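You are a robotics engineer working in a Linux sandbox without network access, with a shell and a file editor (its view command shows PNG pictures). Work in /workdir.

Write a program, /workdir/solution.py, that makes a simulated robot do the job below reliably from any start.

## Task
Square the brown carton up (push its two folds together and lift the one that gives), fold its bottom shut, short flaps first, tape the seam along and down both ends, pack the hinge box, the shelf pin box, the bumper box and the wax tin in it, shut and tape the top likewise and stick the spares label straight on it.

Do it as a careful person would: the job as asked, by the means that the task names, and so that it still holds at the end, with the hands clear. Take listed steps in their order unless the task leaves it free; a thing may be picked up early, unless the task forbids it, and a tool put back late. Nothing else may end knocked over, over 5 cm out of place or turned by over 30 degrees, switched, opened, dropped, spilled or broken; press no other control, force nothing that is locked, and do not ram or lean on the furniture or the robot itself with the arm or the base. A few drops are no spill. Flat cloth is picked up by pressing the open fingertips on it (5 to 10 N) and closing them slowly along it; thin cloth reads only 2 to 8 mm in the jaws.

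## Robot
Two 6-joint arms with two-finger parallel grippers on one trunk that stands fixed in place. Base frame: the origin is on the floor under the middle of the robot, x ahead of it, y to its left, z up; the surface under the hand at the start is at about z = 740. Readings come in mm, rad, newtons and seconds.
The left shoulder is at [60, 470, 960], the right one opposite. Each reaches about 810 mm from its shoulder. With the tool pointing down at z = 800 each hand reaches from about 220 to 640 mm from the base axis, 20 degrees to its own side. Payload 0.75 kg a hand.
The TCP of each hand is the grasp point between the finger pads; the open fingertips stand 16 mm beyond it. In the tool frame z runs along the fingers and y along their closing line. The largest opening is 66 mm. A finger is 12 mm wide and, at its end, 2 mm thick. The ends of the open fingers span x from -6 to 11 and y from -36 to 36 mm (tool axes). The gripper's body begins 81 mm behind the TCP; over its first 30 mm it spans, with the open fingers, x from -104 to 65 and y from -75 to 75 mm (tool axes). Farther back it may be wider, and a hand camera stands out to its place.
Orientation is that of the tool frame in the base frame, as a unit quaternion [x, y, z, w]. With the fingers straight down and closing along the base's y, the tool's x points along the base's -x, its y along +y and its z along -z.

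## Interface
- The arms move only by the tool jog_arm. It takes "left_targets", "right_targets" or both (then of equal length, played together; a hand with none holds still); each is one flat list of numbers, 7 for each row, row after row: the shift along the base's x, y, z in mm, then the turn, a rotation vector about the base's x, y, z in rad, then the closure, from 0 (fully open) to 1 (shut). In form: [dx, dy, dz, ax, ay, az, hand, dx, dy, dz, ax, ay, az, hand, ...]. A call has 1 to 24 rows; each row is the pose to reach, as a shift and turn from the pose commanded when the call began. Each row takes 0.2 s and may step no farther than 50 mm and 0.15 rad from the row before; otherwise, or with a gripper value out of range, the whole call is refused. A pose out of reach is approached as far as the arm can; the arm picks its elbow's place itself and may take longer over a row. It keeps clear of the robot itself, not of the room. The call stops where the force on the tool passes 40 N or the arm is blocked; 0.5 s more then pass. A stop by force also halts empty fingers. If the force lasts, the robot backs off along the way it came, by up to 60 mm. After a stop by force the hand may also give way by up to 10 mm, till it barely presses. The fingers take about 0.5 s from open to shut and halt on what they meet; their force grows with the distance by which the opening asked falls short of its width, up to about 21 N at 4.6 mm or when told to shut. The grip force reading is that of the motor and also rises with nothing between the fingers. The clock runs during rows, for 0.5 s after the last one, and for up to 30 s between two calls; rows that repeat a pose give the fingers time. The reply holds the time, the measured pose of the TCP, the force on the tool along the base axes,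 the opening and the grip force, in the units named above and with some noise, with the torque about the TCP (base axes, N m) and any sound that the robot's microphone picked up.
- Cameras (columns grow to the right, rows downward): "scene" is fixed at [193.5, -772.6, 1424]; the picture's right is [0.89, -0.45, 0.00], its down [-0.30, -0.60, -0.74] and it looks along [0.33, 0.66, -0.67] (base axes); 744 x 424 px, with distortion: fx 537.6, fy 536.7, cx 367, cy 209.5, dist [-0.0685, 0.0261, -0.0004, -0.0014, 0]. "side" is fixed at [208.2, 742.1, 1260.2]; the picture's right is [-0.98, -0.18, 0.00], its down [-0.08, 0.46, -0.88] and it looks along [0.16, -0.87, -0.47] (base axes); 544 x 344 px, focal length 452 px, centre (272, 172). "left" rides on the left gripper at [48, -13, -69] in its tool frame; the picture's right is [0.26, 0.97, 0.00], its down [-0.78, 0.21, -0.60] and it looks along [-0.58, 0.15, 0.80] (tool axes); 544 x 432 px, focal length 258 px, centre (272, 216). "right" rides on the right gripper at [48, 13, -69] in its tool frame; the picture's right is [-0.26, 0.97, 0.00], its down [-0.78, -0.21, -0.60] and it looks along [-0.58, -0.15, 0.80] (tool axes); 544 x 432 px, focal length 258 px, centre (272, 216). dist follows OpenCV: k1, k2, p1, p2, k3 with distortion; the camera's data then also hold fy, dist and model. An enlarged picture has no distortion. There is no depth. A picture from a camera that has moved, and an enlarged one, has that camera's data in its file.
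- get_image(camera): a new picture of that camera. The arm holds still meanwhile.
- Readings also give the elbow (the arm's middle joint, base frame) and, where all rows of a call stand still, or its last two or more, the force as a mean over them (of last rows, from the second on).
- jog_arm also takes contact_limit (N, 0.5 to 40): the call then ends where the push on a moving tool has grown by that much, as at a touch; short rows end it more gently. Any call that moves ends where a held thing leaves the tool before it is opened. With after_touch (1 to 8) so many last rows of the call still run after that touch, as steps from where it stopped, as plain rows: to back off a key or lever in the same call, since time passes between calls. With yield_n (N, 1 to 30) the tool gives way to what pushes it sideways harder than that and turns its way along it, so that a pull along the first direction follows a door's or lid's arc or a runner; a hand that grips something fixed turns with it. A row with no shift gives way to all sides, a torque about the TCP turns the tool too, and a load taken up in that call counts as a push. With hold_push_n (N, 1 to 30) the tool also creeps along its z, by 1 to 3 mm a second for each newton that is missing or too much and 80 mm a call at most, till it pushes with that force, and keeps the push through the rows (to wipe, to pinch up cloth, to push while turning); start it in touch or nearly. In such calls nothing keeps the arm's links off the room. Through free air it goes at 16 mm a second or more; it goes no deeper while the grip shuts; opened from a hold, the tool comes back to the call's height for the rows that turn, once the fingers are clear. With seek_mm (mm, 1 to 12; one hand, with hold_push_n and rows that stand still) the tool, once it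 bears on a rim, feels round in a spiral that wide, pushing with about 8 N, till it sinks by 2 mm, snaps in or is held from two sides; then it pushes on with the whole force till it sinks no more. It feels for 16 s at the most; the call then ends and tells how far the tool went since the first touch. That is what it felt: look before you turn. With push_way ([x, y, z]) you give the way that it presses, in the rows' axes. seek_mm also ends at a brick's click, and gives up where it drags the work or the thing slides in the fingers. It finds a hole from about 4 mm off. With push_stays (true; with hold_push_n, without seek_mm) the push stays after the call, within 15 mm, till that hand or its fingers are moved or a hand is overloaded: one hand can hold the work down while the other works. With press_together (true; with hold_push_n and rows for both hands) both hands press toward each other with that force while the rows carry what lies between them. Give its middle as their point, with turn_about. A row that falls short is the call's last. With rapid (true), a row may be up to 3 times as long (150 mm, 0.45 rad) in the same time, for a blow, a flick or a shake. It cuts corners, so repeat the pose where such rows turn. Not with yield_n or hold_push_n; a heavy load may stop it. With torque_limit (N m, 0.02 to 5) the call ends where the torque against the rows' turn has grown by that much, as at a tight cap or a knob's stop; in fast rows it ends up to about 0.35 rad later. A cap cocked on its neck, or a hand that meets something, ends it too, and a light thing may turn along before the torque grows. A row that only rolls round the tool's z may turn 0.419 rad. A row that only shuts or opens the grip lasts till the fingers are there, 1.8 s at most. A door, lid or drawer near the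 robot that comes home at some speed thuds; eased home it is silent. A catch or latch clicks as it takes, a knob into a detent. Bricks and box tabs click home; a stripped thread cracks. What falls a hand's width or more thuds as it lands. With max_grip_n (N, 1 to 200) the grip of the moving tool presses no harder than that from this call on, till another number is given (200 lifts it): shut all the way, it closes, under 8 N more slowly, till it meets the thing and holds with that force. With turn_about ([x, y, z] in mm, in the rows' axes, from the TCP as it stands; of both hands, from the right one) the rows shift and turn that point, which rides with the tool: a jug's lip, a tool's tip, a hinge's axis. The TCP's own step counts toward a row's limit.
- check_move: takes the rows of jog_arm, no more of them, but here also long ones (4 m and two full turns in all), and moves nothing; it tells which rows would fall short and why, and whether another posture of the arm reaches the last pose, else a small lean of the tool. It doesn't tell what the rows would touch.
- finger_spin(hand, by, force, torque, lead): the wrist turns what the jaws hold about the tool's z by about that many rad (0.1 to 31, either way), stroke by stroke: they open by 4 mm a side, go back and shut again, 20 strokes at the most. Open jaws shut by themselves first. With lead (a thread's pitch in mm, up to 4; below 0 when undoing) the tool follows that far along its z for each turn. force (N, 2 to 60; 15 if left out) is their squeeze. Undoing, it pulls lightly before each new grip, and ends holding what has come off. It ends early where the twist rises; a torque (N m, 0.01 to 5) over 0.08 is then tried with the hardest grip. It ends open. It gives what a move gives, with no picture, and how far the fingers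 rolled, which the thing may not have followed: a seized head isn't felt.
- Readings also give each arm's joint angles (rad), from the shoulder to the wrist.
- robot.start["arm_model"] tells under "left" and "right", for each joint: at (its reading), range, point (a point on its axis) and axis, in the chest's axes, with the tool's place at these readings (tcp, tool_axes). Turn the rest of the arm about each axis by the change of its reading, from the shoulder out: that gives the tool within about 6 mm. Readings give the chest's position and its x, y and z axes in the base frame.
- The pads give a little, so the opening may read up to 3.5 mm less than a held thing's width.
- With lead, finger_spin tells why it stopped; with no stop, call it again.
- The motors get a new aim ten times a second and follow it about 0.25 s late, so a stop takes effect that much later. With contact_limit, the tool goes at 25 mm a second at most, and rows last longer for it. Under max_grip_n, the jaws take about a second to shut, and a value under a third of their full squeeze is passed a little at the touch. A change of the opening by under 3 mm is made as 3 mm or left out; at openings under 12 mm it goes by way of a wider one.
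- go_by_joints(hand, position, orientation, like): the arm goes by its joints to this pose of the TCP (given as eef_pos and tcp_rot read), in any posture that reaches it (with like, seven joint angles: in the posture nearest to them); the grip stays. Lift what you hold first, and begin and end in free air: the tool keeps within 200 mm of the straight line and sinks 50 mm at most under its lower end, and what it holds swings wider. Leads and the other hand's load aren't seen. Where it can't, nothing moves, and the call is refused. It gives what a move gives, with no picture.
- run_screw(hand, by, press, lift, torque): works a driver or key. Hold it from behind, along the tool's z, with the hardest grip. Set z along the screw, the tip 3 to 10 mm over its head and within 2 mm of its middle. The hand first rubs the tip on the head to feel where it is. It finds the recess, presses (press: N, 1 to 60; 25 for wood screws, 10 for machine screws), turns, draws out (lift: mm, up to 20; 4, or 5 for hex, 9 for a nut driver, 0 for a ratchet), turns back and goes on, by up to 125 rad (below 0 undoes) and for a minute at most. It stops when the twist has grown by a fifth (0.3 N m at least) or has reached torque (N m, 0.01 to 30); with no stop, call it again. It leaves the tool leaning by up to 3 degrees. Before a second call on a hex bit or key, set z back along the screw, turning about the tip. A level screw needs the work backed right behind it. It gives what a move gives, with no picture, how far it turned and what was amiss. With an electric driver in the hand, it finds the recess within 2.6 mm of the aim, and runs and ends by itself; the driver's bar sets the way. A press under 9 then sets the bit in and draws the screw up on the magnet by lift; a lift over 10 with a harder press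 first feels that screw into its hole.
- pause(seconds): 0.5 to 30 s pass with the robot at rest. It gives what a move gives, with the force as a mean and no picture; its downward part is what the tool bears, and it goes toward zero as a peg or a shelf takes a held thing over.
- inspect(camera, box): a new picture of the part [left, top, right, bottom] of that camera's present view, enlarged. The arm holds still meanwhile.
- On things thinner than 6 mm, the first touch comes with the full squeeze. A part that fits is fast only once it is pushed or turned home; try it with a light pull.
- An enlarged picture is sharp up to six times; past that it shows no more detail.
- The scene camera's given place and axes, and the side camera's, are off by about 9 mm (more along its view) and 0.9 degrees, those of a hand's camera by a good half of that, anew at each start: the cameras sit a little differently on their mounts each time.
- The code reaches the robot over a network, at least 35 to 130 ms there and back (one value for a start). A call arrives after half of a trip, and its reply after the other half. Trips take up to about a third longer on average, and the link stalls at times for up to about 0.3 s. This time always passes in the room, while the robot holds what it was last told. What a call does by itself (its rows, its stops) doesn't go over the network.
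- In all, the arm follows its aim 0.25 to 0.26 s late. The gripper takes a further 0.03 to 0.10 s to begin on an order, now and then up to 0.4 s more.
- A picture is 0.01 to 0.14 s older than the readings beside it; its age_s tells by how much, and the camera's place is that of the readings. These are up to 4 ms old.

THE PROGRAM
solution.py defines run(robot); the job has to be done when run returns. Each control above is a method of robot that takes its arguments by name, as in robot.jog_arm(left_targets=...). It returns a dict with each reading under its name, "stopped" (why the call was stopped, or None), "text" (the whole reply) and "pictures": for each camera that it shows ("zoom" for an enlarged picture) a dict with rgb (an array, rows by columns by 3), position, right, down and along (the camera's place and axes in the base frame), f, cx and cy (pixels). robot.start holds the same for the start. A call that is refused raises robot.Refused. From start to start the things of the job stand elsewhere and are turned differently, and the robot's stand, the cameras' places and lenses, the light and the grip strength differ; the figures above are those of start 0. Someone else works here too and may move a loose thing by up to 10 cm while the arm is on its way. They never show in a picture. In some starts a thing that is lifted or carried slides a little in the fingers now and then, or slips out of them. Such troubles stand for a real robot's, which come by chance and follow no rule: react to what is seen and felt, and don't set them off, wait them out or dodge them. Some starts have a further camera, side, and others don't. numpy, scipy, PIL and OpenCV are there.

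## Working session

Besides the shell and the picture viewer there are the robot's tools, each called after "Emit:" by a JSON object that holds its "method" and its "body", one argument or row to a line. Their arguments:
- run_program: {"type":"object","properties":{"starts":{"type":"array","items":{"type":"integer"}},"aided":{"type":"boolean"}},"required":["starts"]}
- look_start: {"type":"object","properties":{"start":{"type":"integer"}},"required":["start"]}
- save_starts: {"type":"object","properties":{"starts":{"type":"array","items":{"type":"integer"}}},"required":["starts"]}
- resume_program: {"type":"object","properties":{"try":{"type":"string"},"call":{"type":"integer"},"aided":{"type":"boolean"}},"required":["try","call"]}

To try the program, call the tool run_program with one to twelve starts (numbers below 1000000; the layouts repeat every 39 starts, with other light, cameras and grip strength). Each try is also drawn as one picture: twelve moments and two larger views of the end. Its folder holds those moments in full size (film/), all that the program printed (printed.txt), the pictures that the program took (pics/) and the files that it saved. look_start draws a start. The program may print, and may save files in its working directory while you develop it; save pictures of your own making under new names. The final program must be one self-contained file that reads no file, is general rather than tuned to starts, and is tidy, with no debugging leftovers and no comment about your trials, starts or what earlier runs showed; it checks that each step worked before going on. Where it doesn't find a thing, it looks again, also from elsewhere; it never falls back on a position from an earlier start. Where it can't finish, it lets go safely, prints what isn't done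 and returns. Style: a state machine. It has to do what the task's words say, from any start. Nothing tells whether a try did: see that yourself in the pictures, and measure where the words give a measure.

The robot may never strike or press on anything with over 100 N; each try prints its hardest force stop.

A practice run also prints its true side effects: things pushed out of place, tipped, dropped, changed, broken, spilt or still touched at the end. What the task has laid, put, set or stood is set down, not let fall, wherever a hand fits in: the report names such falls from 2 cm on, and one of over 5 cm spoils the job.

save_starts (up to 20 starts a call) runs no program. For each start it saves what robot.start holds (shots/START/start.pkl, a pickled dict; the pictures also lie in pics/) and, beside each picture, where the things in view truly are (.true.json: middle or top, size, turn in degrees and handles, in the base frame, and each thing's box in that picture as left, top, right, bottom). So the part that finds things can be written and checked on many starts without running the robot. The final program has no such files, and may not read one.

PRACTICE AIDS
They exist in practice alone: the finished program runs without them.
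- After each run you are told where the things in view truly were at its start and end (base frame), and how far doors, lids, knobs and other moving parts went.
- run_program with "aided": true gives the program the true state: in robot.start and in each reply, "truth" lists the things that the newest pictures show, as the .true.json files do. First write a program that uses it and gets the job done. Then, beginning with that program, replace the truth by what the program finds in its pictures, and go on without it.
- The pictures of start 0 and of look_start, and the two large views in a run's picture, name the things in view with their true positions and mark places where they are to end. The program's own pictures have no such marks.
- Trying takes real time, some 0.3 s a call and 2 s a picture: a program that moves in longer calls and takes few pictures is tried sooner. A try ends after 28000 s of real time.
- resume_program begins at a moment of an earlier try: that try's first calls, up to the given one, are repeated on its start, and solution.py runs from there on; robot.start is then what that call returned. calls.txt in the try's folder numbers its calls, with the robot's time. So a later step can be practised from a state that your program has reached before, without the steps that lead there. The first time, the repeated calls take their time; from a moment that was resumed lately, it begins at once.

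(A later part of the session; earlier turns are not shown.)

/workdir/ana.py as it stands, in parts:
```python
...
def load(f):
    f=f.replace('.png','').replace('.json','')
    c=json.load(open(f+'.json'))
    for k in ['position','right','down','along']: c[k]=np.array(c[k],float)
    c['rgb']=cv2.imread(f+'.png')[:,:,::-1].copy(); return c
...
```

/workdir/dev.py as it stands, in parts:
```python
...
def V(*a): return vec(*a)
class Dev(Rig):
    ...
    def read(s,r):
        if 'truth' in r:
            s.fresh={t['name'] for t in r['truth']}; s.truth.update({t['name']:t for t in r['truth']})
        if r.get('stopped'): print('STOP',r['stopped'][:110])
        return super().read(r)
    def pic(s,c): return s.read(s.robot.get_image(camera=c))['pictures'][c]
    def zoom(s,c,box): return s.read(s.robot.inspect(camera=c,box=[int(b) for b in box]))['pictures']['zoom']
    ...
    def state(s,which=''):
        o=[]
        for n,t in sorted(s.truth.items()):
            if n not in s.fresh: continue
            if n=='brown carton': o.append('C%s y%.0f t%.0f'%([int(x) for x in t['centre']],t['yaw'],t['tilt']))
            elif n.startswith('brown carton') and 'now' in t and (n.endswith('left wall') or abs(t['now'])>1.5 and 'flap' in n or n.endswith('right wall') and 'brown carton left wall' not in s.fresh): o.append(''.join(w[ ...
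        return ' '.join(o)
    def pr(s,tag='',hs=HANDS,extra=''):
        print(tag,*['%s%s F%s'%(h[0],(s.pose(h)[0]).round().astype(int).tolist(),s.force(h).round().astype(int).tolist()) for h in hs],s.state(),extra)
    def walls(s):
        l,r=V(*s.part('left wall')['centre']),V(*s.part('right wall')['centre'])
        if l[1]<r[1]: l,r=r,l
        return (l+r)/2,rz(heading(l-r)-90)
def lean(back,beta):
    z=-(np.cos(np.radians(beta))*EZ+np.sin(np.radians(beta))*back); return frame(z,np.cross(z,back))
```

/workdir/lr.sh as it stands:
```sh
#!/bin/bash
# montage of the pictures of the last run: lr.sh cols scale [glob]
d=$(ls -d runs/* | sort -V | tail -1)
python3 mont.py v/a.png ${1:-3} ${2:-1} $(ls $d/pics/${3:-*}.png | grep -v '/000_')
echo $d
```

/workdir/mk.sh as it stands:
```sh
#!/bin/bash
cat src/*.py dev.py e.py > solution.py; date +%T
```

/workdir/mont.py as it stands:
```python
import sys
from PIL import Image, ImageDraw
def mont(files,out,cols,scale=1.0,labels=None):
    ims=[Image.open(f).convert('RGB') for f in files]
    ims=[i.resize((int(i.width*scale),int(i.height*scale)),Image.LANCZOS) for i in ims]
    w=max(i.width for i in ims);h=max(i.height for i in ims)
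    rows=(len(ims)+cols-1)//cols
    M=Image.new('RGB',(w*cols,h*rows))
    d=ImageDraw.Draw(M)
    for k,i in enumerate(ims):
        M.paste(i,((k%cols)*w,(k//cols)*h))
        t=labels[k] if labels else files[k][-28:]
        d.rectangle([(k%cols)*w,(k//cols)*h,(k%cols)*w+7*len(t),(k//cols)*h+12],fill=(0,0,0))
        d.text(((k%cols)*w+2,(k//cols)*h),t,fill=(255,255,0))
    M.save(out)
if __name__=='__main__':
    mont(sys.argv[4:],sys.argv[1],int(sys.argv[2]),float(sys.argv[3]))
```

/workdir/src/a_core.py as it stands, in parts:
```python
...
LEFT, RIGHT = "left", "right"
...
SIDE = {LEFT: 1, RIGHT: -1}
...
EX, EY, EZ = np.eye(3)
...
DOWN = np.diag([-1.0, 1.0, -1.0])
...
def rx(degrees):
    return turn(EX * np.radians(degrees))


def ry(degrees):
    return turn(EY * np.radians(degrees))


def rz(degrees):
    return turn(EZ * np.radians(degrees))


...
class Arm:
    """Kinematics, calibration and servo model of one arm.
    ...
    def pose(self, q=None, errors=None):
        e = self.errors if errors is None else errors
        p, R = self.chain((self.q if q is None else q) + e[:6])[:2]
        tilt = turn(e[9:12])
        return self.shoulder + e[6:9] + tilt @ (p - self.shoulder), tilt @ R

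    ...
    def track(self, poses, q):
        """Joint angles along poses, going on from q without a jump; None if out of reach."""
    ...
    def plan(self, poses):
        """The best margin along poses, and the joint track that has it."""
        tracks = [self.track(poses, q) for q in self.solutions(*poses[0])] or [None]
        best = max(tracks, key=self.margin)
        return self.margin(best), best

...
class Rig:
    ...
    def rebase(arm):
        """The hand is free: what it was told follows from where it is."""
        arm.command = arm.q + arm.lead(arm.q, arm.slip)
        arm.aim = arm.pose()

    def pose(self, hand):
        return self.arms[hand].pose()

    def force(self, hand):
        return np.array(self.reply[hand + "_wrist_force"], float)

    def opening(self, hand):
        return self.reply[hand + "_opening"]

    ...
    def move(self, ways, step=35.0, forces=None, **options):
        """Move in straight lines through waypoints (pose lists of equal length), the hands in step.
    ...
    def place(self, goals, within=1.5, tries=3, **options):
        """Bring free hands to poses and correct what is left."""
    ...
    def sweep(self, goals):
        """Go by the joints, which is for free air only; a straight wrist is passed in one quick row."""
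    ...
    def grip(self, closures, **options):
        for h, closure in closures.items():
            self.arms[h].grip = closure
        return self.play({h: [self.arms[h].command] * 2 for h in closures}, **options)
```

View /workdir/v/a.png

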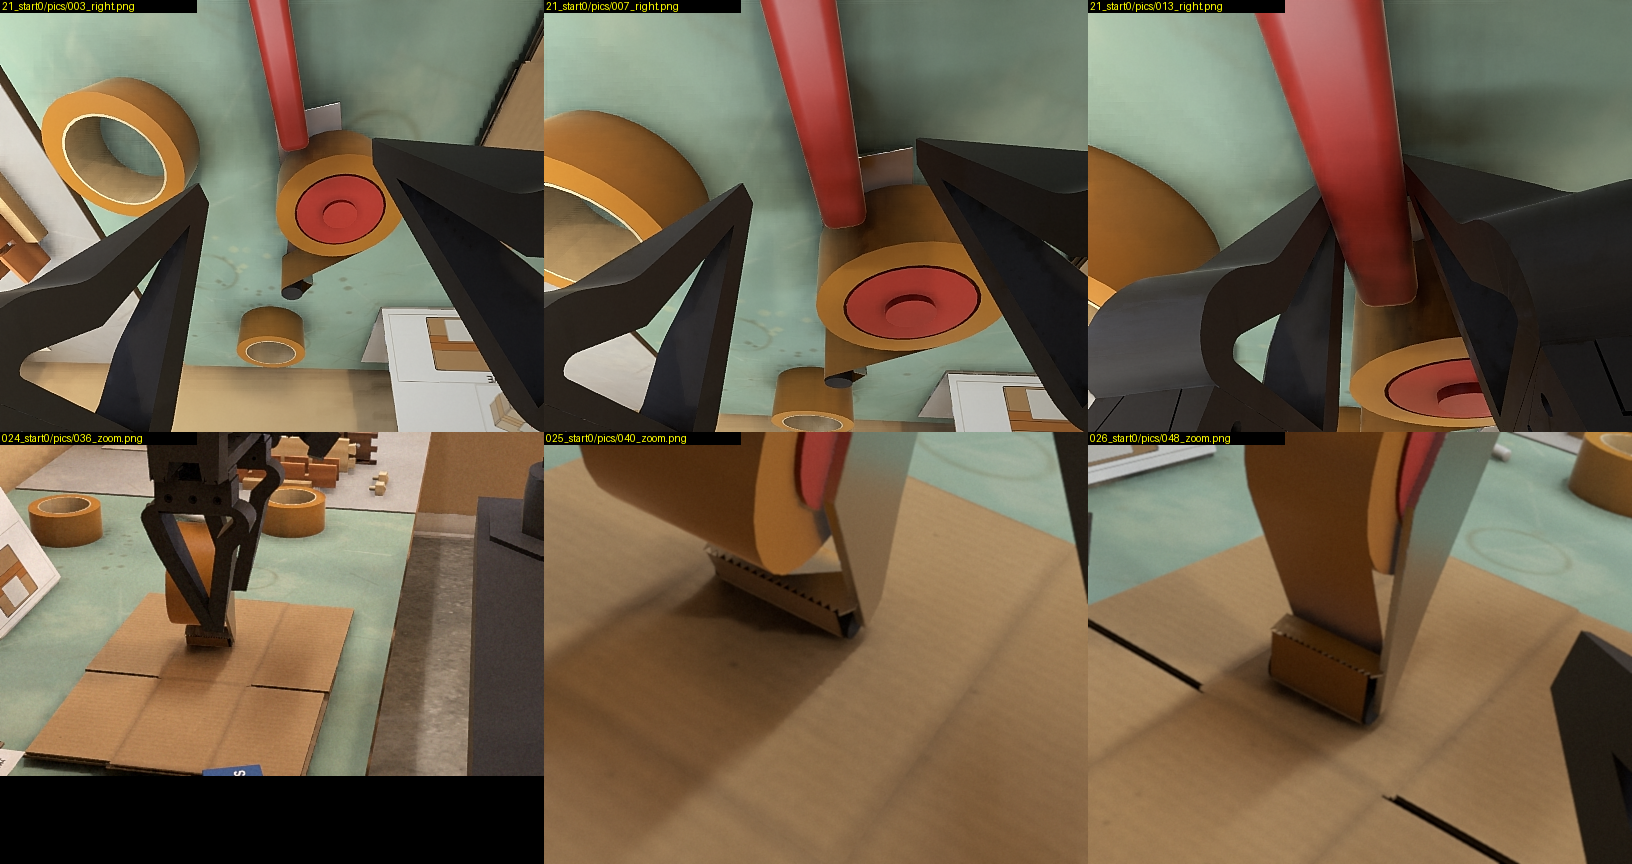

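```bash
cd /workdir && tail -3 runs/047_start0/calls.txt; python3 -c "
import json
for t in json.load(open('shots/0/pics/000_scene.true.json')) if 0 else []: pass
import glob
f=glob.glob('shots/0/**/*scene*.true.json',recursive=True)[0]
d=json.load(open(f))
for t in (d if isinstance(d,list) else d['things']):
    if 'gun' in t['name'] or 'label' in t['name'] or t['name']=='brown carton': print(t)
"
cat > e.py <<'E'
def run(robot):
    b=Dev(robot,(.85,.85))
    c,Y=b.walls()
    def tip(h,x,y,z,g=0):
        R=lean(Y@V(np.sin(np.radians(g)),SIDE[h]*np.cos(np.radians(g)),0),55)
        return c+Y@V(x,y,z)-R@V(10,0,16),R
    b.move({L:[tip(L,-25,40,54)],Rt:[tip(Rt,30,-30,49)]},step=12,free=False); b.pr('apart')
    b.arms[L].grip=0
    b.move({L:[tip(L,0,60,54)]},step=8,free=False); b.pr('open')
    b.move({L:[tip(L,0,70,50)]},step=8,free=False); b.pr('down')
    b.move({Rt:[tip(Rt,30,-80,130)]}); b.pr('off')
    print(b.truth.get('red tape gun'))
    b.pic('scene'); b.pic('side')
E
./mk.sh
```

```text
97 172.3 s get_image
98 172.4 s get_image
99 172.4 s get_image
{'name': 'brown carton', 'centre': [460.0, -98.0, 742.0], 'size': [240.0, 101.0, 4.0], 'yaw': -90.0, 'tilt': 0, 'foot_top_z': [740.0, 743.0]}
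{'name': 'spares label', 'centre': [605.0, 142.0, 815.0], 'size': [76.0, 114.0, 0.0], 'yaw': -90.0, 'tilt': 0, 'foot_top_z': [814.0, 816.0], 'box': [321, 107, 382, 136]}
07:42:14
```

Emit:
{"method": "resume_program", "body": {
  "try": "047_start0",
  "call": 95,
  "aided": true
}}

```text
start 0: the program ran to its end; ended at 178 s after 6 calls; force stops 0; side effects: spares back bottom is still touched; spares front bottom is still touched; picture: runs/048_start0/film.png
truly, at the start (base frame, mm): brown carton middle [460.0, -98.0, 742.0], turned -90.0 degrees; hinge box middle [367.0, 90.0, 760.0], turned -70.0 degrees; brown carton inside top [415.0, -98.0, 828.0], turned -90.0 degrees; shelf pin box middle [328.0, 222.0, 755.0], turned 138.0 degrees; bumper box middle [453.0, 215.0, 752.0], turned 140.0 degrees; wax tin middle [465.0, 92.0, 757.0], turned -99.0 degrees; spares label middle [605.0, 142.0, 815.0], turned -90.0 degrees; brown carton back bottom flap middle [366.0, -268.0, 752.0], turned to 0.0 degrees (shut 90.0, open 0.0); brown carton front bottom flap middle [366.0, -98.0, 742.0], turned to 0.0 degrees (shut 90.0, open 0.0); brown carton back wall middle [460.0, -268.0, 752.0], turned to 178.0 degrees (shut 90.0, open 0.0); brown carton left bottom flap middle [370.0, -63.0, 749.0], turned to 0.0 degrees (shut 90.0, open 0.0); brown carton right bottom flap middle [370.0, -303.0, 745.0], turned to -0.0 degrees (shut 90.0, open 0.0); brown carton left wall middle [460.0, -63.0, 749.0], turned to 2.0 degrees (shut 90.0, open 0.0); brown carton right wall middle [460.0, -303.0, 745.0], turned to 2.0 degrees (shut 90.0, open 0.0); brown carton back top flap middle [554.0, -268.0, 752.0], turned to 0.0 degrees (shut 90.0,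 open 0.0); brown carton front top flap middle [554.0, -98.0, 742.0], turned to 0.0 degrees (shut 90.0, open 0.0)
truly, at the end (base frame, mm): brown carton middle [270.0, -114.0, 876.0], turned -90.0 degrees; hinge box middle [356.0, 86.0, 760.0], turned -80.0 degrees; brown carton inside top [357.0, -114.0, 921.0], turned -90.0 degrees; shelf pin box middle [328.0, 222.0, 755.0], turned 138.0 degrees; bumper box middle [453.0, 215.0, 752.0], turned 140.0 degrees; wax tin middle [465.0, 92.0, 757.0], turned -99.0 degrees; spares label middle [605.0, 142.0, 815.0], turned -90.0 degrees; brown carton left bottom flap middle [358.0, -32.0, 923.0], turned to 90.0 degrees (shut 90.0, open 0.0); brown carton left wall middle [357.0, 11.0, 876.0], turned to 92.0 degrees (shut 90.0, open 0.0); brown carton back bottom flap middle [401.0, -108.0, 927.0], turned to 89.7 degrees (shut 90.0, open 0.0); brown carton front bottom flap middle [313.0, -114.0, 927.0], turned to 90.3 degrees (shut 90.0, open 0.0); brown carton right bottom flap middle [356.0, -190.0, 918.0], turned to 96.8 degrees (shut 90.0, open 0.0); brown carton back wall middle [444.0, -108.0, 876.0], turned to 88.0 degrees (shut 90.0, open 0.0); brown carton right wall middle [357.0, -233.0, 876.0], turned to 92.0 degrees (shut 90.0, open 0.0); brown carton left top flap middle [357.0, 11.0, 787.0], turned to -0.1 degrees (shut 90.0, open 0.0); brown carton back top flap middle [442.0, -108.0, 783.0], turned to 2.9 degrees (shut 90.0, open 0.0)
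truly, parts that move: brown carton back bottom flap turns from 90 (shut) to 0 (open) degrees: 0 at the start, -1.4 to 90.3 on the way, 89.7 at the end; brown carton front bottom flap turns from 90 (shut) to 0 (open) degrees: 0 at the start, -1.5 to 90.3 on the way, 90.3 at the end; brown carton back wall turns from 90 (shut) to 0 (open) degrees: 178 at the start, 87.9 to 178 on the way, 88 at the end; brown carton left bottom flap turns from 90 (shut) to 0 (open) degrees: 0 at the start, 0 to 90 on the way, 90 at the end; brown carton right bottom flap turns from 90 (shut) to 0 (open) degrees: -0 at the start, -0 to 96.9 on the way, 96.8 at the end; brown carton left wall turns from 90 (shut) to 0 (open) degrees: 2 at the start, 2 to 92.1 on the way, 92 at the end; brown carton right wall turns from 90 (shut) to 0 (open) degrees: 2 at the start, 2 to 92.1 on the way, 92 at the end; brown carton back top flap turns from 90 (shut) to 0 (open) degrees: 0 at the start, 0 to 3.1 on the way, 2.9 at the end
apart l[337, -63, 947] F[3, -5, 6] r[385, -144, 946] F[3, 3, 10] C[270, -114, 876] y-90 t90 bBf=90 btf=3 fBf=90 lBf=90 lw=92 rBf=97 
open l[361, -42, 947] F[0, 0, 6] r[385, -144, 946] F[4, 2, 9] C[270, -114, 876] y-90 t90 bBf=90 btf=3 fBf=90 lBf=90 lw=92 rBf=97 
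down l[363, -34, 946] F[3, -4, 9] r[385, -144, 946] F[3, 2, 9] C[270, -114, 876] y-90 t90 bBf=90 btf=3 fBf=90 lBf=90 lw=92 rBf=97 
off l[362, -34, 947] F[2, -4, 9] r[383, -197, 1011] F[0, 0, -3] C[270, -114, 876] y-90 t90 bBf=90 btf=3 fBf=90 lBf=90 lw=92 rBf=97 
None
```

```bash
cd /workdir && cat > t.py <<'E'
exec(open('src/a_core.py').read()); exec(open('dev.py').read())
A=Arm(RIGHT)
# gun frame for pull +y, tilt th (handle toward +y)
def gunR(th,yaw=0): return rz(yaw)@rx(-th)@np.column_stack([-EZ,-EY,-EX])
def tool(Rg,roller,piv,ug,flip=1):
    T=Rg@ry(-piv)@(DOWN if flip>0 else rz(180)@DOWN)
    return roller+Rg@(V(ug,-17,0)-V(141.5,-50.5,0)),T
c=V(360,-110,928)
for ug in (-60,-100):
  for flip in (1,-1):
    for piv in (0,20,40,60,80):
        P=[tool(gunR(t),c+V(0,y,z),piv,ug,flip) for y,z,t in [(-150,-55,0),(-136,0,0),(-120,12,0),(-60,12,0),(0,12,0),(60,12,0),(120,12,0),(190,12,0),(190,-30,-20)]]
        m,Q=A.plan(P)
        P2=[tool(gunR(t),c+V(0,y,z),piv,ug,flip) for y,z,t in [(0,12,0),(120,12,0),(130,8,25),(136,0,55),(136,-55,55)]]
        m2,Q2=A.plan(P2)
        print(ug,flip,piv,round(m,2),round(m2,2),P[0][1][:,2],None if Q is None else (Q[0],Q[-2]))
E
python3 t.py
```

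```text
-60 1 0 0.45 -9.0 [1. 0. 0.] (array([ 1.1, -0.3,  2.5, -1.9,  1.2, -0.8]), array([ 1.4,  0.6,  1. , -1.6,  1.4, -1.5]))
-60 1 20 0.18 -9.0 [ 0.9  0.  -0.3] (array([ 1. , -0.4,  2.4, -1.4,  0.9, -1.3]), array([ 1.4,  0.7,  0.7, -1.2,  1.4, -1.8]))
-60 1 40 -9.0 -9.0 [ 0.8  0.  -0.6] None
-60 1 60 -9.0 -9.0 [ 0.5  0.  -0.9] None
-60 1 80 -9.0 -9.0 [ 0.2  0.  -1. ] None
-60 -1 0 0.45 -9.0 [1. 0. 0.] (array([ 1.1, -0.3,  2.5, -1.9,  1.2,  2.3]), array([ 1.4,  0.6,  1. , -1.6,  1.4,  1.7]))
-60 -1 20 0.18 -9.0 [ 0.9  0.  -0.3] (array([ 1. , -0.4,  2.4, -1.4,  0.9,  1.8]), array([ 1.4,  0.7,  0.7, -1.2,  1.4,  1.3]))
-60 -1 40 -9.0 -9.0 [ 0.8  0.  -0.6] None
-60 -1 60 -9.0 -9.0 [ 0.5  0.  -0.9] None
-60 -1 80 -9.0 -9.0 [ 0.2  0.  -1. ] None
-100 1 0 0.33 -9.0 [1. 0. 0.] (array([ 1.1, -0.4,  2.5, -1.8,  1.1, -1. ]), array([ 1.4,  0.6,  0.9, -1.6,  1.4, -1.6]))
-100 1 20 -0.15 -9.0 [ 0.9  0.  -0.3] (array([ 1. , -0.5,  2.3, -1.3,  1. , -1.5]), array([ 1.4,  0.8,  0.4, -1.2,  1.5, -2. ]))
-100 1 40 -9.0 -9.0 [ 0.8  0.  -0.6] None
-100 1 60 -9.0 -9.0 [ 0.5  0.  -0.9] None
-100 1 80 -9.0 -9.0 [ 0.2  0.  -1. ] None
-100 -1 0 0.33 -9.0 [1. 0. 0.] (array([ 1.1, -0.4,  2.5, -1.8,  1.1,  2.1]), array([ 1.4,  0.6,  0.9, -1.6,  1.4,  1.5]))
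-100 -1 20 -0.15 -9.0 [ 0.9  0.  -0.3] (array([ 1. , -0.5,  2.3, -1.3,  1. ,  1.6]), array([ 1.4,  0.8,  0.4, -1.2,  1.5,  1.1]))
-100 -1 40 -9.0 -9.0 [ 0.8  0.  -0.6] None
-100 -1 60 -9.0 -9.0 [ 0.5  0.  -0.9] None
-100 -1 80 -9.0 -9.0 [ 0.2  0.  -1. ] None
```

```bash
cd /workdir && cat >> dev.py <<'E'
def gunR(th,yaw=0): return rz(yaw)@rx(-th)@np.column_stack([-EZ,-EY,-EX])
ROLLER=V(141.5,-50.5,0)
def gunstate(b):
    t=b.truth.get('red tape gun')
    if t is None or 'red tape gun' not in b.fresh: return 'gun?'
    p,R=b.pose(Rt); d=R.T@(V(*t['centre'])-p)
    return 'gun%s y%.0f t%.0f in tool %s piv %.1f'%(t['centre'],t['yaw'],t['tilt'],d.round(),np.degrees(np.arctan2(d[2],-d[0])))
E
cat > e.py <<'E'
def run(robot):
    b=Dev(robot,(0,.85)); A=b.arms[Rt]
    G=rz(10); H=V(474,-529,769)+G@V(-60,-17,0); T=G@DOWN
    A.grip=0
    b.move({Rt:[(b.pose(Rt)[0]+V(0,-60,30),b.pose(Rt)[1])]})
    b.sweep({Rt:A.plan([(H+V(0,0,180),T),(H,T)])[1][0]})
    b.place({Rt:(H+V(0,0,60),T)}); b.place({Rt:(H+V(0,0,-4),T)}); b.pr('at',[Rt])
    b.grip({Rt:1}); b.pr('grip',[Rt],b.opening(Rt)); A.load=V(0,0,2)
    for dz,dx in ((40,4),(80,15),(120,35),(160,45),(220,40)):
        b.move({Rt:[(H+G@V(dx,0,dz),T)]},step=15); b.pr(dz,[Rt],gunstate(b)); A.load=V(0,0,3)
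    b.pic('scene'); b.pic(Rt)
    print(b.truth.get('red tape gun'))
    b.move({Rt:[(V(370,-480,1080),T)]}); 
    print(A.q)
    for s in (1,-1): print(A.track([(V(370,-480,1080),rz(10+s*k)@DOWN) for k in range(0,180,20)]+[(V(370,-480,1080),rz(180)@DOWN)]+[(V(370,-480+4*k,1080),ry(-k)@rz(180)@DOWN) for k in range(0,80,10)],A.q)[[9,-1]])
E
./mk.sh; tail -1 runs/048_start0/calls.txt
```

```text
07:44:19
101 178.2 s get_image
```

Emit:
{"method": "resume_program", "body": {
  "try": "048_start0",
  "call": 99,
  "aided": true
}}

```text
start 0: the program ran to its end; ended at 200 s after 17 calls; force stops 0; side effects: spares back bottom is still touched; spares front bottom is still touched; spares gun is still touched; picture: runs/049_start0/film.png
truly, at the start (base frame, mm): brown carton middle [460.0, -98.0, 742.0], turned -90.0 degrees; hinge box middle [367.0, 90.0, 760.0], turned -70.0 degrees; brown carton inside top [415.0, -98.0, 828.0], turned -90.0 degrees; shelf pin box middle [328.0, 222.0, 755.0], turned 138.0 degrees; bumper box middle [453.0, 215.0, 752.0], turned 140.0 degrees; wax tin middle [465.0, 92.0, 757.0], turned -99.0 degrees; spares label middle [605.0, 142.0, 815.0], turned -90.0 degrees; brown carton back bottom flap middle [366.0, -268.0, 752.0], turned to 0.0 degrees (shut 90.0, open 0.0); brown carton front bottom flap middle [366.0, -98.0, 742.0], turned to 0.0 degrees (shut 90.0, open 0.0); brown carton back wall middle [460.0, -268.0, 752.0], turned to 178.0 degrees (shut 90.0, open 0.0); brown carton left bottom flap middle [370.0, -63.0, 749.0], turned to 0.0 degrees (shut 90.0, open 0.0); brown carton right bottom flap middle [370.0, -303.0, 745.0], turned to -0.0 degrees (shut 90.0, open 0.0); brown carton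 left wall middle [460.0, -63.0, 749.0], turned to 2.0 degrees (shut 90.0, open 0.0); brown carton right wall middle [460.0, -303.0, 745.0], turned to 2.0 degrees (shut 90.0, open 0.0); brown carton back top flap middle [554.0, -268.0, 752.0], turned to 0.0 degrees (shut 90.0, open 0.0); brown carton front top flap middle [554.0, -98.0, 742.0], turned to 0.0 degrees (shut 90.0, open 0.0)
truly, at the end (base frame, mm): brown carton middle [270.0, -114.0, 876.0], turned -90.0 degrees; hinge box middle [356.0, 86.0, 760.0], turned -80.0 degrees; brown carton inside top [357.0, -114.0, 921.0], turned -90.0 degrees; shelf pin box middle [328.0, 222.0, 755.0], turned 138.0 degrees; bumper box middle [453.0, 215.0, 752.0], turned 140.0 degrees; wax tin middle [465.0, 92.0, 757.0], turned -99.0 degrees; spares label middle [605.0, 142.0, 815.0], turned -90.0 degrees; brown carton left bottom flap middle [358.0, -32.0, 923.0], turned to 90.0 degrees (shut 90.0, open 0.0); brown carton left wall middle [357.0, 11.0, 876.0], turned to 92.0 degrees (shut 90.0, open 0.0); brown carton back bottom flap middle [401.0, -108.0, 927.0], turned to 89.5 degrees (shut 90.0, open 0.0); brown carton front bottom flap middle [313.0, -114.0, 927.0], turned to 90.3 degrees (shut 90.0, open 0.0); red tape gun middle [407.0, -457.0, 1018.0], turned 10.0 degrees; brown carton back wall middle [444.0, -108.0, 876.0], turned to 88.0 degrees (shut 90.0, open 0.0); brown carton right bottom flap middle [356.0, -190.0, 918.0], turned to 96.8 degrees (shut 90.0, open 0.0); brown carton left top flap middle [357.0, 11.0, 787.0], turned to -0.1 degrees (shut 90.0, open 0.0); brown carton back top flap middle [442.0, -108.0, 783.0], turned to 2.9 degrees (shut 90.0, open 0.0)
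truly, parts that move: brown carton back bottom flap turns from 90 (shut) to 0 (open) degrees: 0 at the start, 0 to 90.3 on the way, 89.5 at the end; brown carton front bottom flap turns from 90 (shut) to 0 (open) degrees: 0 at the start, 0 to 90.3 on the way, 90.3 at the end; brown carton back wall turns from 90 (shut) to 0 (open) degrees: 178 at the start, 87.9 to 178 on the way, 88 at the end; brown carton left bottom flap turns from 90 (shut) to 0 (open) degrees: 0 at the start, 0 to 90 on the way, 90 at the end; brown carton right bottom flap turns from 90 (shut) to 0 (open) degrees: -0 at the start, -0 to 96.8 on the way, 96.8 at the end; brown carton left wall turns from 90 (shut) to 0 (open) degrees: 2 at the start, 2 to 92.1 on the way, 92 at the end; brown carton right wall turns from 90 (shut) to 0 (open) degrees: 2 at the start, 2 to 92.1 on the way, 92 at the end; brown carton back top flap turns from 90 (shut) to 0 (open) degrees: 0 at the start, 0 to 3.1 on the way, 2.9 at the end
at r[418, -556, 765] F[1, -1, 1] C[270, -114, 876] y-90 t90 bBf=90 btf=3 fBf=90 lBf=90 lw=92 rBf=97 
grip r[418, -556, 765] F[2, -2, 4] C[270, -114, 876] y-90 t90 bBf=90 btf=3 fBf=90 lBf=90 lw=92 rBf=97 21.9
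40 r[422, -553, 808] F[0, 0, -7] C[270, -114, 876] y-90 t90 bBf=90 btf=3 fBf=90 lBf=90 lw=92 rBf=97 gun[480.0, -526.0, 797.0] y10 t11 in tool [-62.  16.  10.] piv 9.1
80 r[433, -553, 849] F[1, 0, -7] C[270, -114, 876] y-90 t90 bBf=90 btf=3 fBf=90 lBf=90 lw=92 rBf=97 gun[490.0, -526.0, 824.0] y9 t23 in tool [-61.  16.  25.] piv 22.6
120 r[452, -551, 889] F[0, 0, -6] C[270, -114, 876] y-90 t90 bBf=90 btf=3 fBf=90 lBf=90 lw=92 rBf=97 gun[504.0, -525.0, 849.0] y9 t36 in tool [-56.  17.  40.] piv 35.7
160 r[463, -548, 929] F[0, 0, -7] C[270, -114, 876] y-90 t90 bBf=90 btf=3 fBf=90 lBf=90 lw=92 rBf=97 gun[505.0, -524.0, 873.0] y10 t51 in tool [-46.  16.  56.] piv 50.8
220 r[457, -550, 989] F[2, 0, -7] C[270, -114, 876] y-90 t90 bBf=90 btf=3 fBf=90 lBf=90 lw=92 rBf=97 gun[491.0, -527.0, 924.0] y10 t60 in tool [-39.  17.  64.] piv 59.0
{'name': 'red tape gun', 'centre': [491.0, -527.0, 925.0], 'size': [307.0, 125.0, 58.0], 'yaw': 10.0, 'tilt': 59, 'foot_top_z': [778.0, 1072.0], 'handles': [[448.0, -552.0, 1005.0]]}
[-0.1 -0.2  1.7  0.1  1.6 -0.2]
[[-0.1 -0.2  1.7  0.1  1.6 -3.2]
 [ 1.1 -0.1  2.1 -1.3  1.1 -1.3]]
[[-0.1 -0.2  1.7  0.1  1.6  3.1]
 [ 1.1 -0.1  2.1 -1.3  1.1  5. ]]
```

```bash
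cd /workdir && ./lr.sh 2 1
```

```text
runs/049_start0
```

View /workdir/v/a.png

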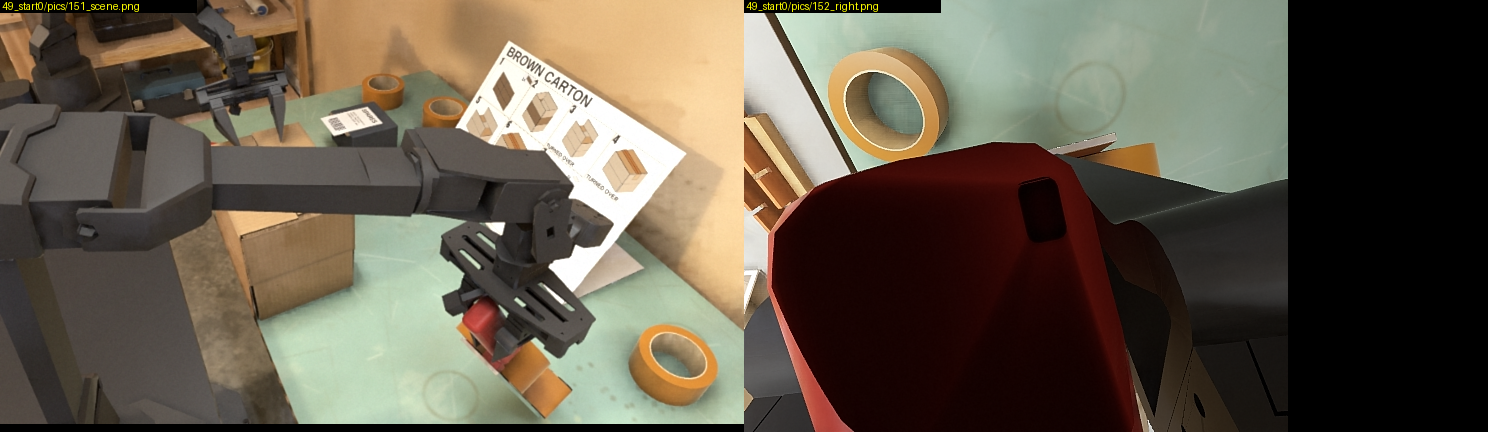

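```bash
cd /workdir && cat > e.py <<'E'
def run(robot):
    b=Dev(robot,(0,1)); A=b.arms[Rt]; A.load=V(0,0,3); b.rebase(A)
    P=V(360,-380,1150)
    def T(k): return ry(-k)@rz(180)@DOWN
    b.move({Rt:[(V(370,-480,1120),b.pose(Rt)[1])]})
    b.sweep({Rt:A.track([(P,T(60))],V(1.1,-.1,2.1,-1.3,1.1,-1.3))[0]}); b.pr('',[Rt],gunstate(b)); print(A.q)
    for k in (75,90,100,110):
        b.move({Rt:[(P,T(k))]},step=15); b.pr(k,[Rt],gunstate(b))
    b.pic('scene'); b.pic(Rt); b.pic(L)
E
./mk.sh; tail -1 runs/049_start0/calls.txt
```

```text
07:45:54
116 199.9 s jog_arm
```

Emit:
{"method": "resume_program", "body": {
  "try": "049_start0",
  "call": 116,
  "aided": true
}}

```text
start 0: the program ran to its end; ended at 213 s after 10 calls; force stops 0; side effects: spares back bottom is still touched; spares front bottom is still touched; spares gun is still touched; picture: runs/050_start0/film.png
truly, at the start (base frame, mm): brown carton middle [460.0, -98.0, 742.0], turned -90.0 degrees; hinge box middle [367.0, 90.0, 760.0], turned -70.0 degrees; brown carton inside top [415.0, -98.0, 828.0], turned -90.0 degrees; shelf pin box middle [328.0, 222.0, 755.0], turned 138.0 degrees; bumper box middle [453.0, 215.0, 752.0], turned 140.0 degrees; wax tin middle [465.0, 92.0, 757.0], turned -99.0 degrees; spares label middle [605.0, 142.0, 815.0], turned -90.0 degrees; brown carton back bottom flap middle [366.0, -268.0, 752.0], turned to 0.0 degrees (shut 90.0, open 0.0); brown carton front bottom flap middle [366.0, -98.0, 742.0], turned to 0.0 degrees (shut 90.0, open 0.0); brown carton back wall middle [460.0, -268.0, 752.0], turned to 178.0 degrees (shut 90.0, open 0.0); brown carton left bottom flap middle [370.0, -63.0, 749.0], turned to 0.0 degrees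 (shut 90.0, open 0.0); brown carton right bottom flap middle [370.0, -303.0, 745.0], turned to -0.0 degrees (shut 90.0, open 0.0); brown carton left wall middle [460.0, -63.0, 749.0], turned to 2.0 degrees (shut 90.0, open 0.0); brown carton right wall middle [460.0, -303.0, 745.0], turned to 2.0 degrees (shut 90.0, open 0.0); brown carton back top flap middle [554.0, -268.0, 752.0], turned to 0.0 degrees (shut 90.0, open 0.0); brown carton front top flap middle [554.0, -98.0, 742.0], turned to 0.0 degrees (shut 90.0, open 0.0)
truly, at the end (base frame, mm): brown carton middle [270.0, -114.0, 876.0], turned -90.0 degrees; hinge box middle [356.0, 86.0, 760.0], turned -80.0 degrees; shelf pin box middle [328.0, 222.0, 755.0], turned 138.0 degrees; bumper box middle [453.0, 215.0, 752.0], turned 140.0 degrees; wax tin middle [465.0, 92.0, 757.0], turned -99.0 degrees; spares label middle [605.0, 142.0, 815.0], turned -90.0 degrees; brown carton left bottom flap middle [358.0, -32.0, 923.0], turned to 90.0 degrees (shut 90.0, open 0.0); brown carton left wall middle [357.0, 11.0, 876.0], turned to 92.0 degrees (shut 90.0, open 0.0); brown carton back bottom flap middle [401.0, -108.0, 927.0], turned to 89.5 degrees (shut 90.0, open 0.0); brown carton front bottom flap middle [313.0, -114.0, 927.0], turned to 90.3 degrees (shut 90.0, open 0.0); red tape gun middle [394.0, -398.0, 1091.0], turned 0.0 degrees; brown carton back wall middle [444.0, -108.0, 876.0], turned to 88.0 degrees (shut 90.0, open 0.0); brown carton right bottom flap middle [356.0, -190.0, 918.0], turned to 96.8 degrees (shut 90.0, open 0.0); brown carton left top flap middle [357.0, 11.0, 787.0], turned to -0.1 degrees (shut 90.0, open 0.0); brown carton back top flap middle [442.0, -108.0, 783.0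], turned to 2.9 degrees (shut 90.0, open 0.0); brown carton front top flap middle [270.0, -114.0, 783.0], turned to -0.2 degrees (shut 90.0, open 0.0)
truly, parts that move: brown carton back bottom flap turns from 90 (shut) to 0 (open) degrees: 0 at the start, 0 to 90.3 on the way, 89.5 at the end; brown carton front bottom flap turns from 90 (shut) to 0 (open) degrees: 0 at the start, 0 to 90.3 on the way, 90.3 at the end; brown carton back wall turns from 90 (shut) to 0 (open) degrees: 178 at the start, 87.9 to 178 on the way, 88 at the end; brown carton left bottom flap turns from 90 (shut) to 0 (open) degrees: 0 at the start, 0 to 90 on the way, 90 at the end; brown carton right bottom flap turns from 90 (shut) to 0 (open) degrees: -0 at the start, -0 to 96.8 on the way, 96.8 at the end; brown carton left wall turns from 90 (shut) to 0 (open) degrees: 2 at the start, 2 to 92.1 on the way, 92 at the end; brown carton right wall turns from 90 (shut) to 0 (open) degrees: 2 at the start, 2 to 92.1 on the way, 92 at the end; brown carton back top flap turns from 90 (shut) to 0 (open) degrees: 0 at the start, 0 to 3.1 on the way, 2.9 at the end
 r[361, -377, 1150] F[3, 2, -1] C[270, -114, 876] y-90 t90 bBf=90 btf=3 fBf=90 lBf=90 lw=92 rBf=97 gun[385.0, -396.0, 1077.0] y0 t118 in tool [-50.  19.  58.] piv 49.2
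[ 0.6 -0.7  2.2 -0.7  0.9 -2.3]
75 r[360, -381, 1150] F[4, 0, -2] C[270, -114, 876] y-90 t90 bBf=90 btf=3 fBf=90 lBf=90 lw=92 rBf=97 gun[390.0, -399.0, 1081.0] y1 t122 in tool [-58.  19.  47.] piv 38.9
90 r[361, -379, 1148] F[-1, -1, 0] C[270, -114, 876] y-90 t90 bBf=90 btf=3 fBf=90 lBf=90 lw=92 rBf=97 gun[391.0, -397.0, 1082.0] y0 t123 in tool [-66.  18.  31.] piv 25.0
100 r[361, -381, 1150] F[-1, 0, -1] C[270, -114, 876] y-90 t90 bBf=90 btf=3 fBf=90 lBf=90 lw=92 rBf=97 gun[397.0, -399.0, 1089.0] y0 t129 in tool [-66.  18.  25.] piv 20.7
110 r[361, -379, 1151] F[-1, 0, 0] C[270, -114, 876] y-90 t90 bBf=90 btf=3 fBf=90 lBf=90 lw=92 rBf=97 gun[395.0, -398.0, 1091.0] y0 t128 in tool [-68.  19.  12.] piv 10.0
```

```bash
cd /workdir && cat >> dev.py <<'E'
def gunhold(b):
    "gun frame in the tool frame, from the truth"
    t=b.truth['red tape gun']; p,R=b.pose(Rt)
    best=min(np.arange(-60,90,.25),key=lambda a:abs(np.degrees(np.arccos((R@DOWN@ry(a))[2,2]))-t['tilt']))
    return R.T@(V(*t['centre'])-p),DOWN@ry(best),best
def gunpose(hold,roller,Rg):
    d,M=hold[:2]; R=Rg@M.T
    return roller-R@(d+M@ROLLER),R
def roller(b,hold):
    p,R=b.pose(Rt); return p+R@(hold[0]+hold[1]@ROLLER)
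E
cat > e.py <<'E'
def run(robot):
    b=Dev(robot,(0,1)); A=b.arms[Rt]; A.load=V(0,0,3); b.rebase(A)
    c=V(357,-111,928.5); Y=rz(0)
    H=gunhold(b); print(H)
    def at(y,z,th=0): return gunpose(H,c+Y@V(0,y,z),Y@gunR(th))
    def pr(t): print(t,(Y.T@(roller(b,H)-c)).round(),b.force(Rt).round(),b.opening(Rt),gunhold(b)[0].round(),gunhold(b)[2],b.state())
    b.move({Rt:[at(-190,0)]},step=20); H=gunhold(b); pr('pre')
    b.place({Rt:at(-160,-55)}); pr('pre')
    b.move({Rt:[at(-136,-55)]},step=8); pr('touch')
    b.move({Rt:[at(-130,-55)]},step=8,free=False); pr('press')
    b.move({Rt:[at(-128,-30)]},step=8,free=False); pr('up')
    b.move({Rt:[at(-128,0)]},step=8,free=False); pr('up')
    b.zoom('scene',[200,150,420,340])
    b.move({Rt:[at(-126,5),at(-120,7),at(-80,7)]},step=8,free=False); pr('over')
    b.zoom('scene',[200,150,420,340])
    print(set(b.truth)); print(b.reply['text'][-300:])
E
./mk.sh; tail -4 runs/050_start0/calls.txt
```

```text
07:47:56
123 212.4 s jog_arm
124 212.4 s get_image
125 212.5 s get_image
126 212.6 s get_image
```

Emit:
{"method": "resume_program", "body": {
  "try": "050_start0",
  "call": 123,
  "aided": true
}}

```text
start 0: the program ran to its end; ended at 226 s after 12 calls; force stops 0; side effects: spares back bottom is still touched; spares front bottom is still touched; spares gun is still touched; picture: runs/051_start0/film.png
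truly, at the start (base frame, mm): brown carton middle [460.0, -98.0, 742.0], turned -90.0 degrees; hinge box middle [367.0, 90.0, 760.0], turned -70.0 degrees; brown carton inside top [415.0, -98.0, 828.0], turned -90.0 degrees; shelf pin box middle [328.0, 222.0, 755.0], turned 138.0 degrees; bumper box middle [453.0, 215.0, 752.0], turned 140.0 degrees; wax tin middle [465.0, 92.0, 757.0], turned -99.0 degrees; spares label middle [605.0, 142.0, 815.0], turned -90.0 degrees; brown carton back bottom flap middle [366.0, -268.0, 752.0], turned to 0.0 degrees (shut 90.0, open 0.0); brown carton front bottom flap middle [366.0, -98.0, 742.0], turned to 0.0 degrees (shut 90.0, open 0.0); brown carton back wall middle [460.0, -268.0, 752.0], turned to 178.0 degrees (shut 90.0, open 0.0); brown carton left bottom flap middle [370.0, -63.0, 749.0], turned to 0.0 degrees (shut 90.0, open 0.0); brown carton right bottom flap middle [370.0, -303.0, 745.0], turned to -0.0 degrees (shut 90.0, open 0.0); brown carton left wall middle [460.0, -63.0, 749.0], turned to 2.0 degrees (shut 90.0, open 0.0); brown carton right wall middle [460.0, -303.0, 745.0], turned to 2.0 degrees (shut 90.0, open 0.0); brown carton back top flap middle [554.0, -268.0, 752.0], turned to 0.0 degrees (shut 90.0, open 0.0); brown carton front top flap middle [554.0, -98.0, 742.0], turned to 0.0 degrees (shut 90.0, open 0.0)
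truly, at the end (base frame, mm): brown carton middle [269.0, -108.0, 876.0], turned -90.0 degrees; hinge box middle [356.0, 86.0, 760.0], turned -80.0 degrees; brown carton inside top [356.0, -107.0, 921.0], turned -90.0 degrees; shelf pin box middle [328.0, 222.0, 755.0], turned 138.0 degrees; bumper box middle [453.0, 215.0, 752.0], turned 140.0 degrees; wax tin middle [465.0, 92.0, 757.0], turned -99.0 degrees; spares label middle [605.0, 142.0, 815.0], turned -90.0 degrees; brown carton left bottom flap middle [356.0, -28.0, 923.0], turned to 90.0 degrees (shut 90.0, open 0.0); brown carton left wall middle [356.0, 15.0, 876.0], turned to 90.0 degrees (shut 90.0, open 0.0); brown carton back bottom flap middle [400.0, -106.0, 928.0], turned to 89.5 degrees (shut 90.0, open 0.0); brown carton front bottom flap middle [313.0, -107.0, 927.0], turned to 90.3 degrees (shut 90.0, open 0.0); red tape gun middle [362.0, -261.0, 1082.0], turned -90.0 degrees; brown carton back wall middle [443.0, -106.0, 876.0], turned to 90.0 degrees (shut 90.0, open 0.0); brown carton right bottom flap middle [357.0, -186.0, 918.0], turned to 96.8 degrees (shut 90.0, open 0.0); brown carton left top flap middle [356.0, 15.0, 787.0], turned to -0.1 degrees (shut 90.0, open 0.0); brown carton back top flap middle [442.0, -106.0, 783.0], turned to 2.0 degrees (shut 90.0, open 0.0)
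truly, parts that move: brown carton back bottom flap turns from 90 (shut) to 0 (open) degrees: 0 at the start, 0 to 89.5 on the way, 89.5 at the end; brown carton front bottom flap turns from 90 (shut) to 0 (open) degrees: 0 at the start, 0 to 90.3 on the way, 90.3 at the end; brown carton back wall turns from 90 (shut) to 0 (open) degrees: 178 at the start, 88 to 178 on the way, 90 at the end; brown carton left bottom flap turns from 90 (shut) to 0 (open) degrees: 0 at the start, 0 to 90 on the way, 90 at the end; brown carton right bottom flap turns from 90 (shut) to 0 (open) degrees: -0 at the start, -0 to 96.8 on the way, 96.8 at the end; brown carton left wall turns from 90 (shut) to 0 (open) degrees: 2 at the start, 2 to 92 on the way, 90 at the end; brown carton right wall turns from 90 (shut) to 0 (open) degrees: 2 at the start, 2 to 2 on the way, 2 at the end; brown carton back top flap turns from 90 (shut) to 0 (open) degrees: 0 at the start, 0 to 2.9 on the way, 2 at the end
(array([-68.2,  18.6,  12. ]), array([[-1. ,  0. , -0.3],
       [ 0. ,  1. ,  0. ],
       [ 0.3,  0. , -1. ]]), np.float64(18.0))
pre [  -5. -192.  -10.] [-2. -3. -7.] 21.9 [-72.  19.  11.] 17.25 C[270, -114, 876] y-90 t90 bBf=90 btf=3 fBf=90 lBf=90 lw=92 rBf=97
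pre [   2. -159.  -51.] [ 2.  4. -5.] 21.9 [-73.  18.  11.] 16.75 C[270, -114, 876] y-90 t90 bBf=89 btf=3 fBf=90 lBf=90 lw=92 rBf=97
touch [  -2. -139.  -60.] [-2. -4. -5.] 21.9 [-73.  17.  12.] 16.75 C[270, -114, 876] y-90 t90 bBf=89 btf=3 fBf=90 lBf=90 lw=92 rBf=97
press [   2. -137.  -57.] [-2. -7. -6.] 21.9 [-72.  18.  12.] 17.25 C[270, -114, 876] y-90 t90 bBf=89 btf=3 fBf=90 lBf=90 lw=92 rBf=97
up [   2. -136.  -32.] [ 1. -2. -9.] 21.9 [-72.  19.  12.] 17.0 C[270, -114, 876] y-90 t90 bBf=89 btf=3 fBf=90 lBf=90 lw=92 rBf=97
up [   2. -134.    1.] [ 1. -1. -6.] 21.9 [-72.  19.  12.] 17.0 C[270, -114, 876] y-90 t90 bBf=89 btf=3 fBf=90 lBf=90 lw=92 rBf=97
over [  8. -92.   9.] [-2. -8. -3.] 23.8 [-71.  30.  11.] 16.25 C[269, -108, 876] y-90 t90 bBf=90 btf=2 fBf=90 lBf=90 lw=90 rBf=97
{'brown carton back wall', 'shelf pin box', 'brown carton', 'brown carton left wall', 'bumper box', 'brown carton right bottom flap', 'brown carton front bottom flap', 'brown carton back top flap', 'red tape gun', 'brown carton left top flap', 'brown carton back bottom flap', 'hinge box', 'wax tin', 'spares label', 'brown carton inside', 'brown carton left bottom flap', 'brown carton front top flap'}
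3, 0.0, 2.042, -1.288, 1.117, -1.525]
right_elbow: [47.8, -493.0, 1265.1]
right joints allow a turn about the tool's z of: [4.538, -1.571]
chest position: [-0.0, -0.2, 960.0]
chest axes: [[1.0, 0.0, 0.0001], [0.0, 1.0, 0.0001], [-0.0001, -0.0001, 1.0]]
heard: rip
stops so far: 1, the hardest at 42 N
```

```bash
cd /workdir && ./lr.sh 2 1
```

```text
runs/051_start0
```

View /workdir/v/a.png

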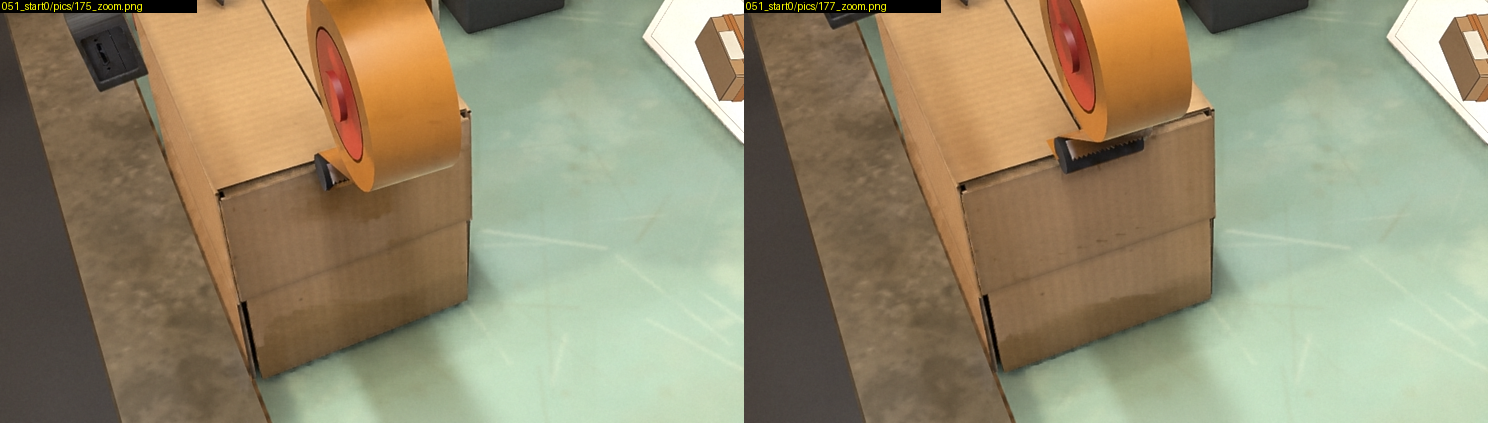

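```bash
cd /workdir && python3 - <<'E'
s=open('dev.py').read()
s=s.replace("        return super().read(r)","        for l in r.get('text','').split('\\n'):\n            if l.startswith('heard'): print('   ',l)\n        return super().read(r)")
open('dev.py','w').write(s)
E
cat > e.py <<'E'
def run(robot):
    b=Dev(robot,(0,1)); A=b.arms[Rt]; A.load=V(0,0,3); b.rebase(A)
    c=V(357,-111,928.5); Y=rz(0)
    H=gunhold(b)
    def at(y,z,th=0): return gunpose(H,c+Y@V(0,y,z),Y@gunR(th))
    def pr(t): print(t,(Y.T@(roller(b,H)-c)).round(),b.force(Rt).round(),b.opening(Rt),gunhold(b)[0].round(),gunhold(b)[2],b.state()[:20])
    b.move({Rt:[at(-190,0)]},step=20); H=gunhold(b); pr('pre')
    b.place({Rt:at(-160,-55)}); pr('pre')
    b.move({Rt:[at(-136,-55)]},step=8); pr('touch')
    b.move({Rt:[at(-128,-55)]},step=8,free=False); pr('press')
    b.move({Rt:[at(-120,-55)]},step=8,free=False); pr('press')
    b.zoom('scene',[240,190,380,310])
    for z in (-40,-25,-10,5):
        b.move({Rt:[at(-122,z)]},step=8,free=False); pr('up')
    b.zoom('scene',[240,190,380,310])
    b.move({Rt:[at(-130,30)]},step=8,free=False); pr('above')
    b.zoom('scene',[240,190,380,310])
    b.move({Rt:[at(-90,30)]},step=8,free=False); pr('over')
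    b.zoom('scene',[240,190,380,310])
E
./mk.sh
```

```text
07:50:03
```

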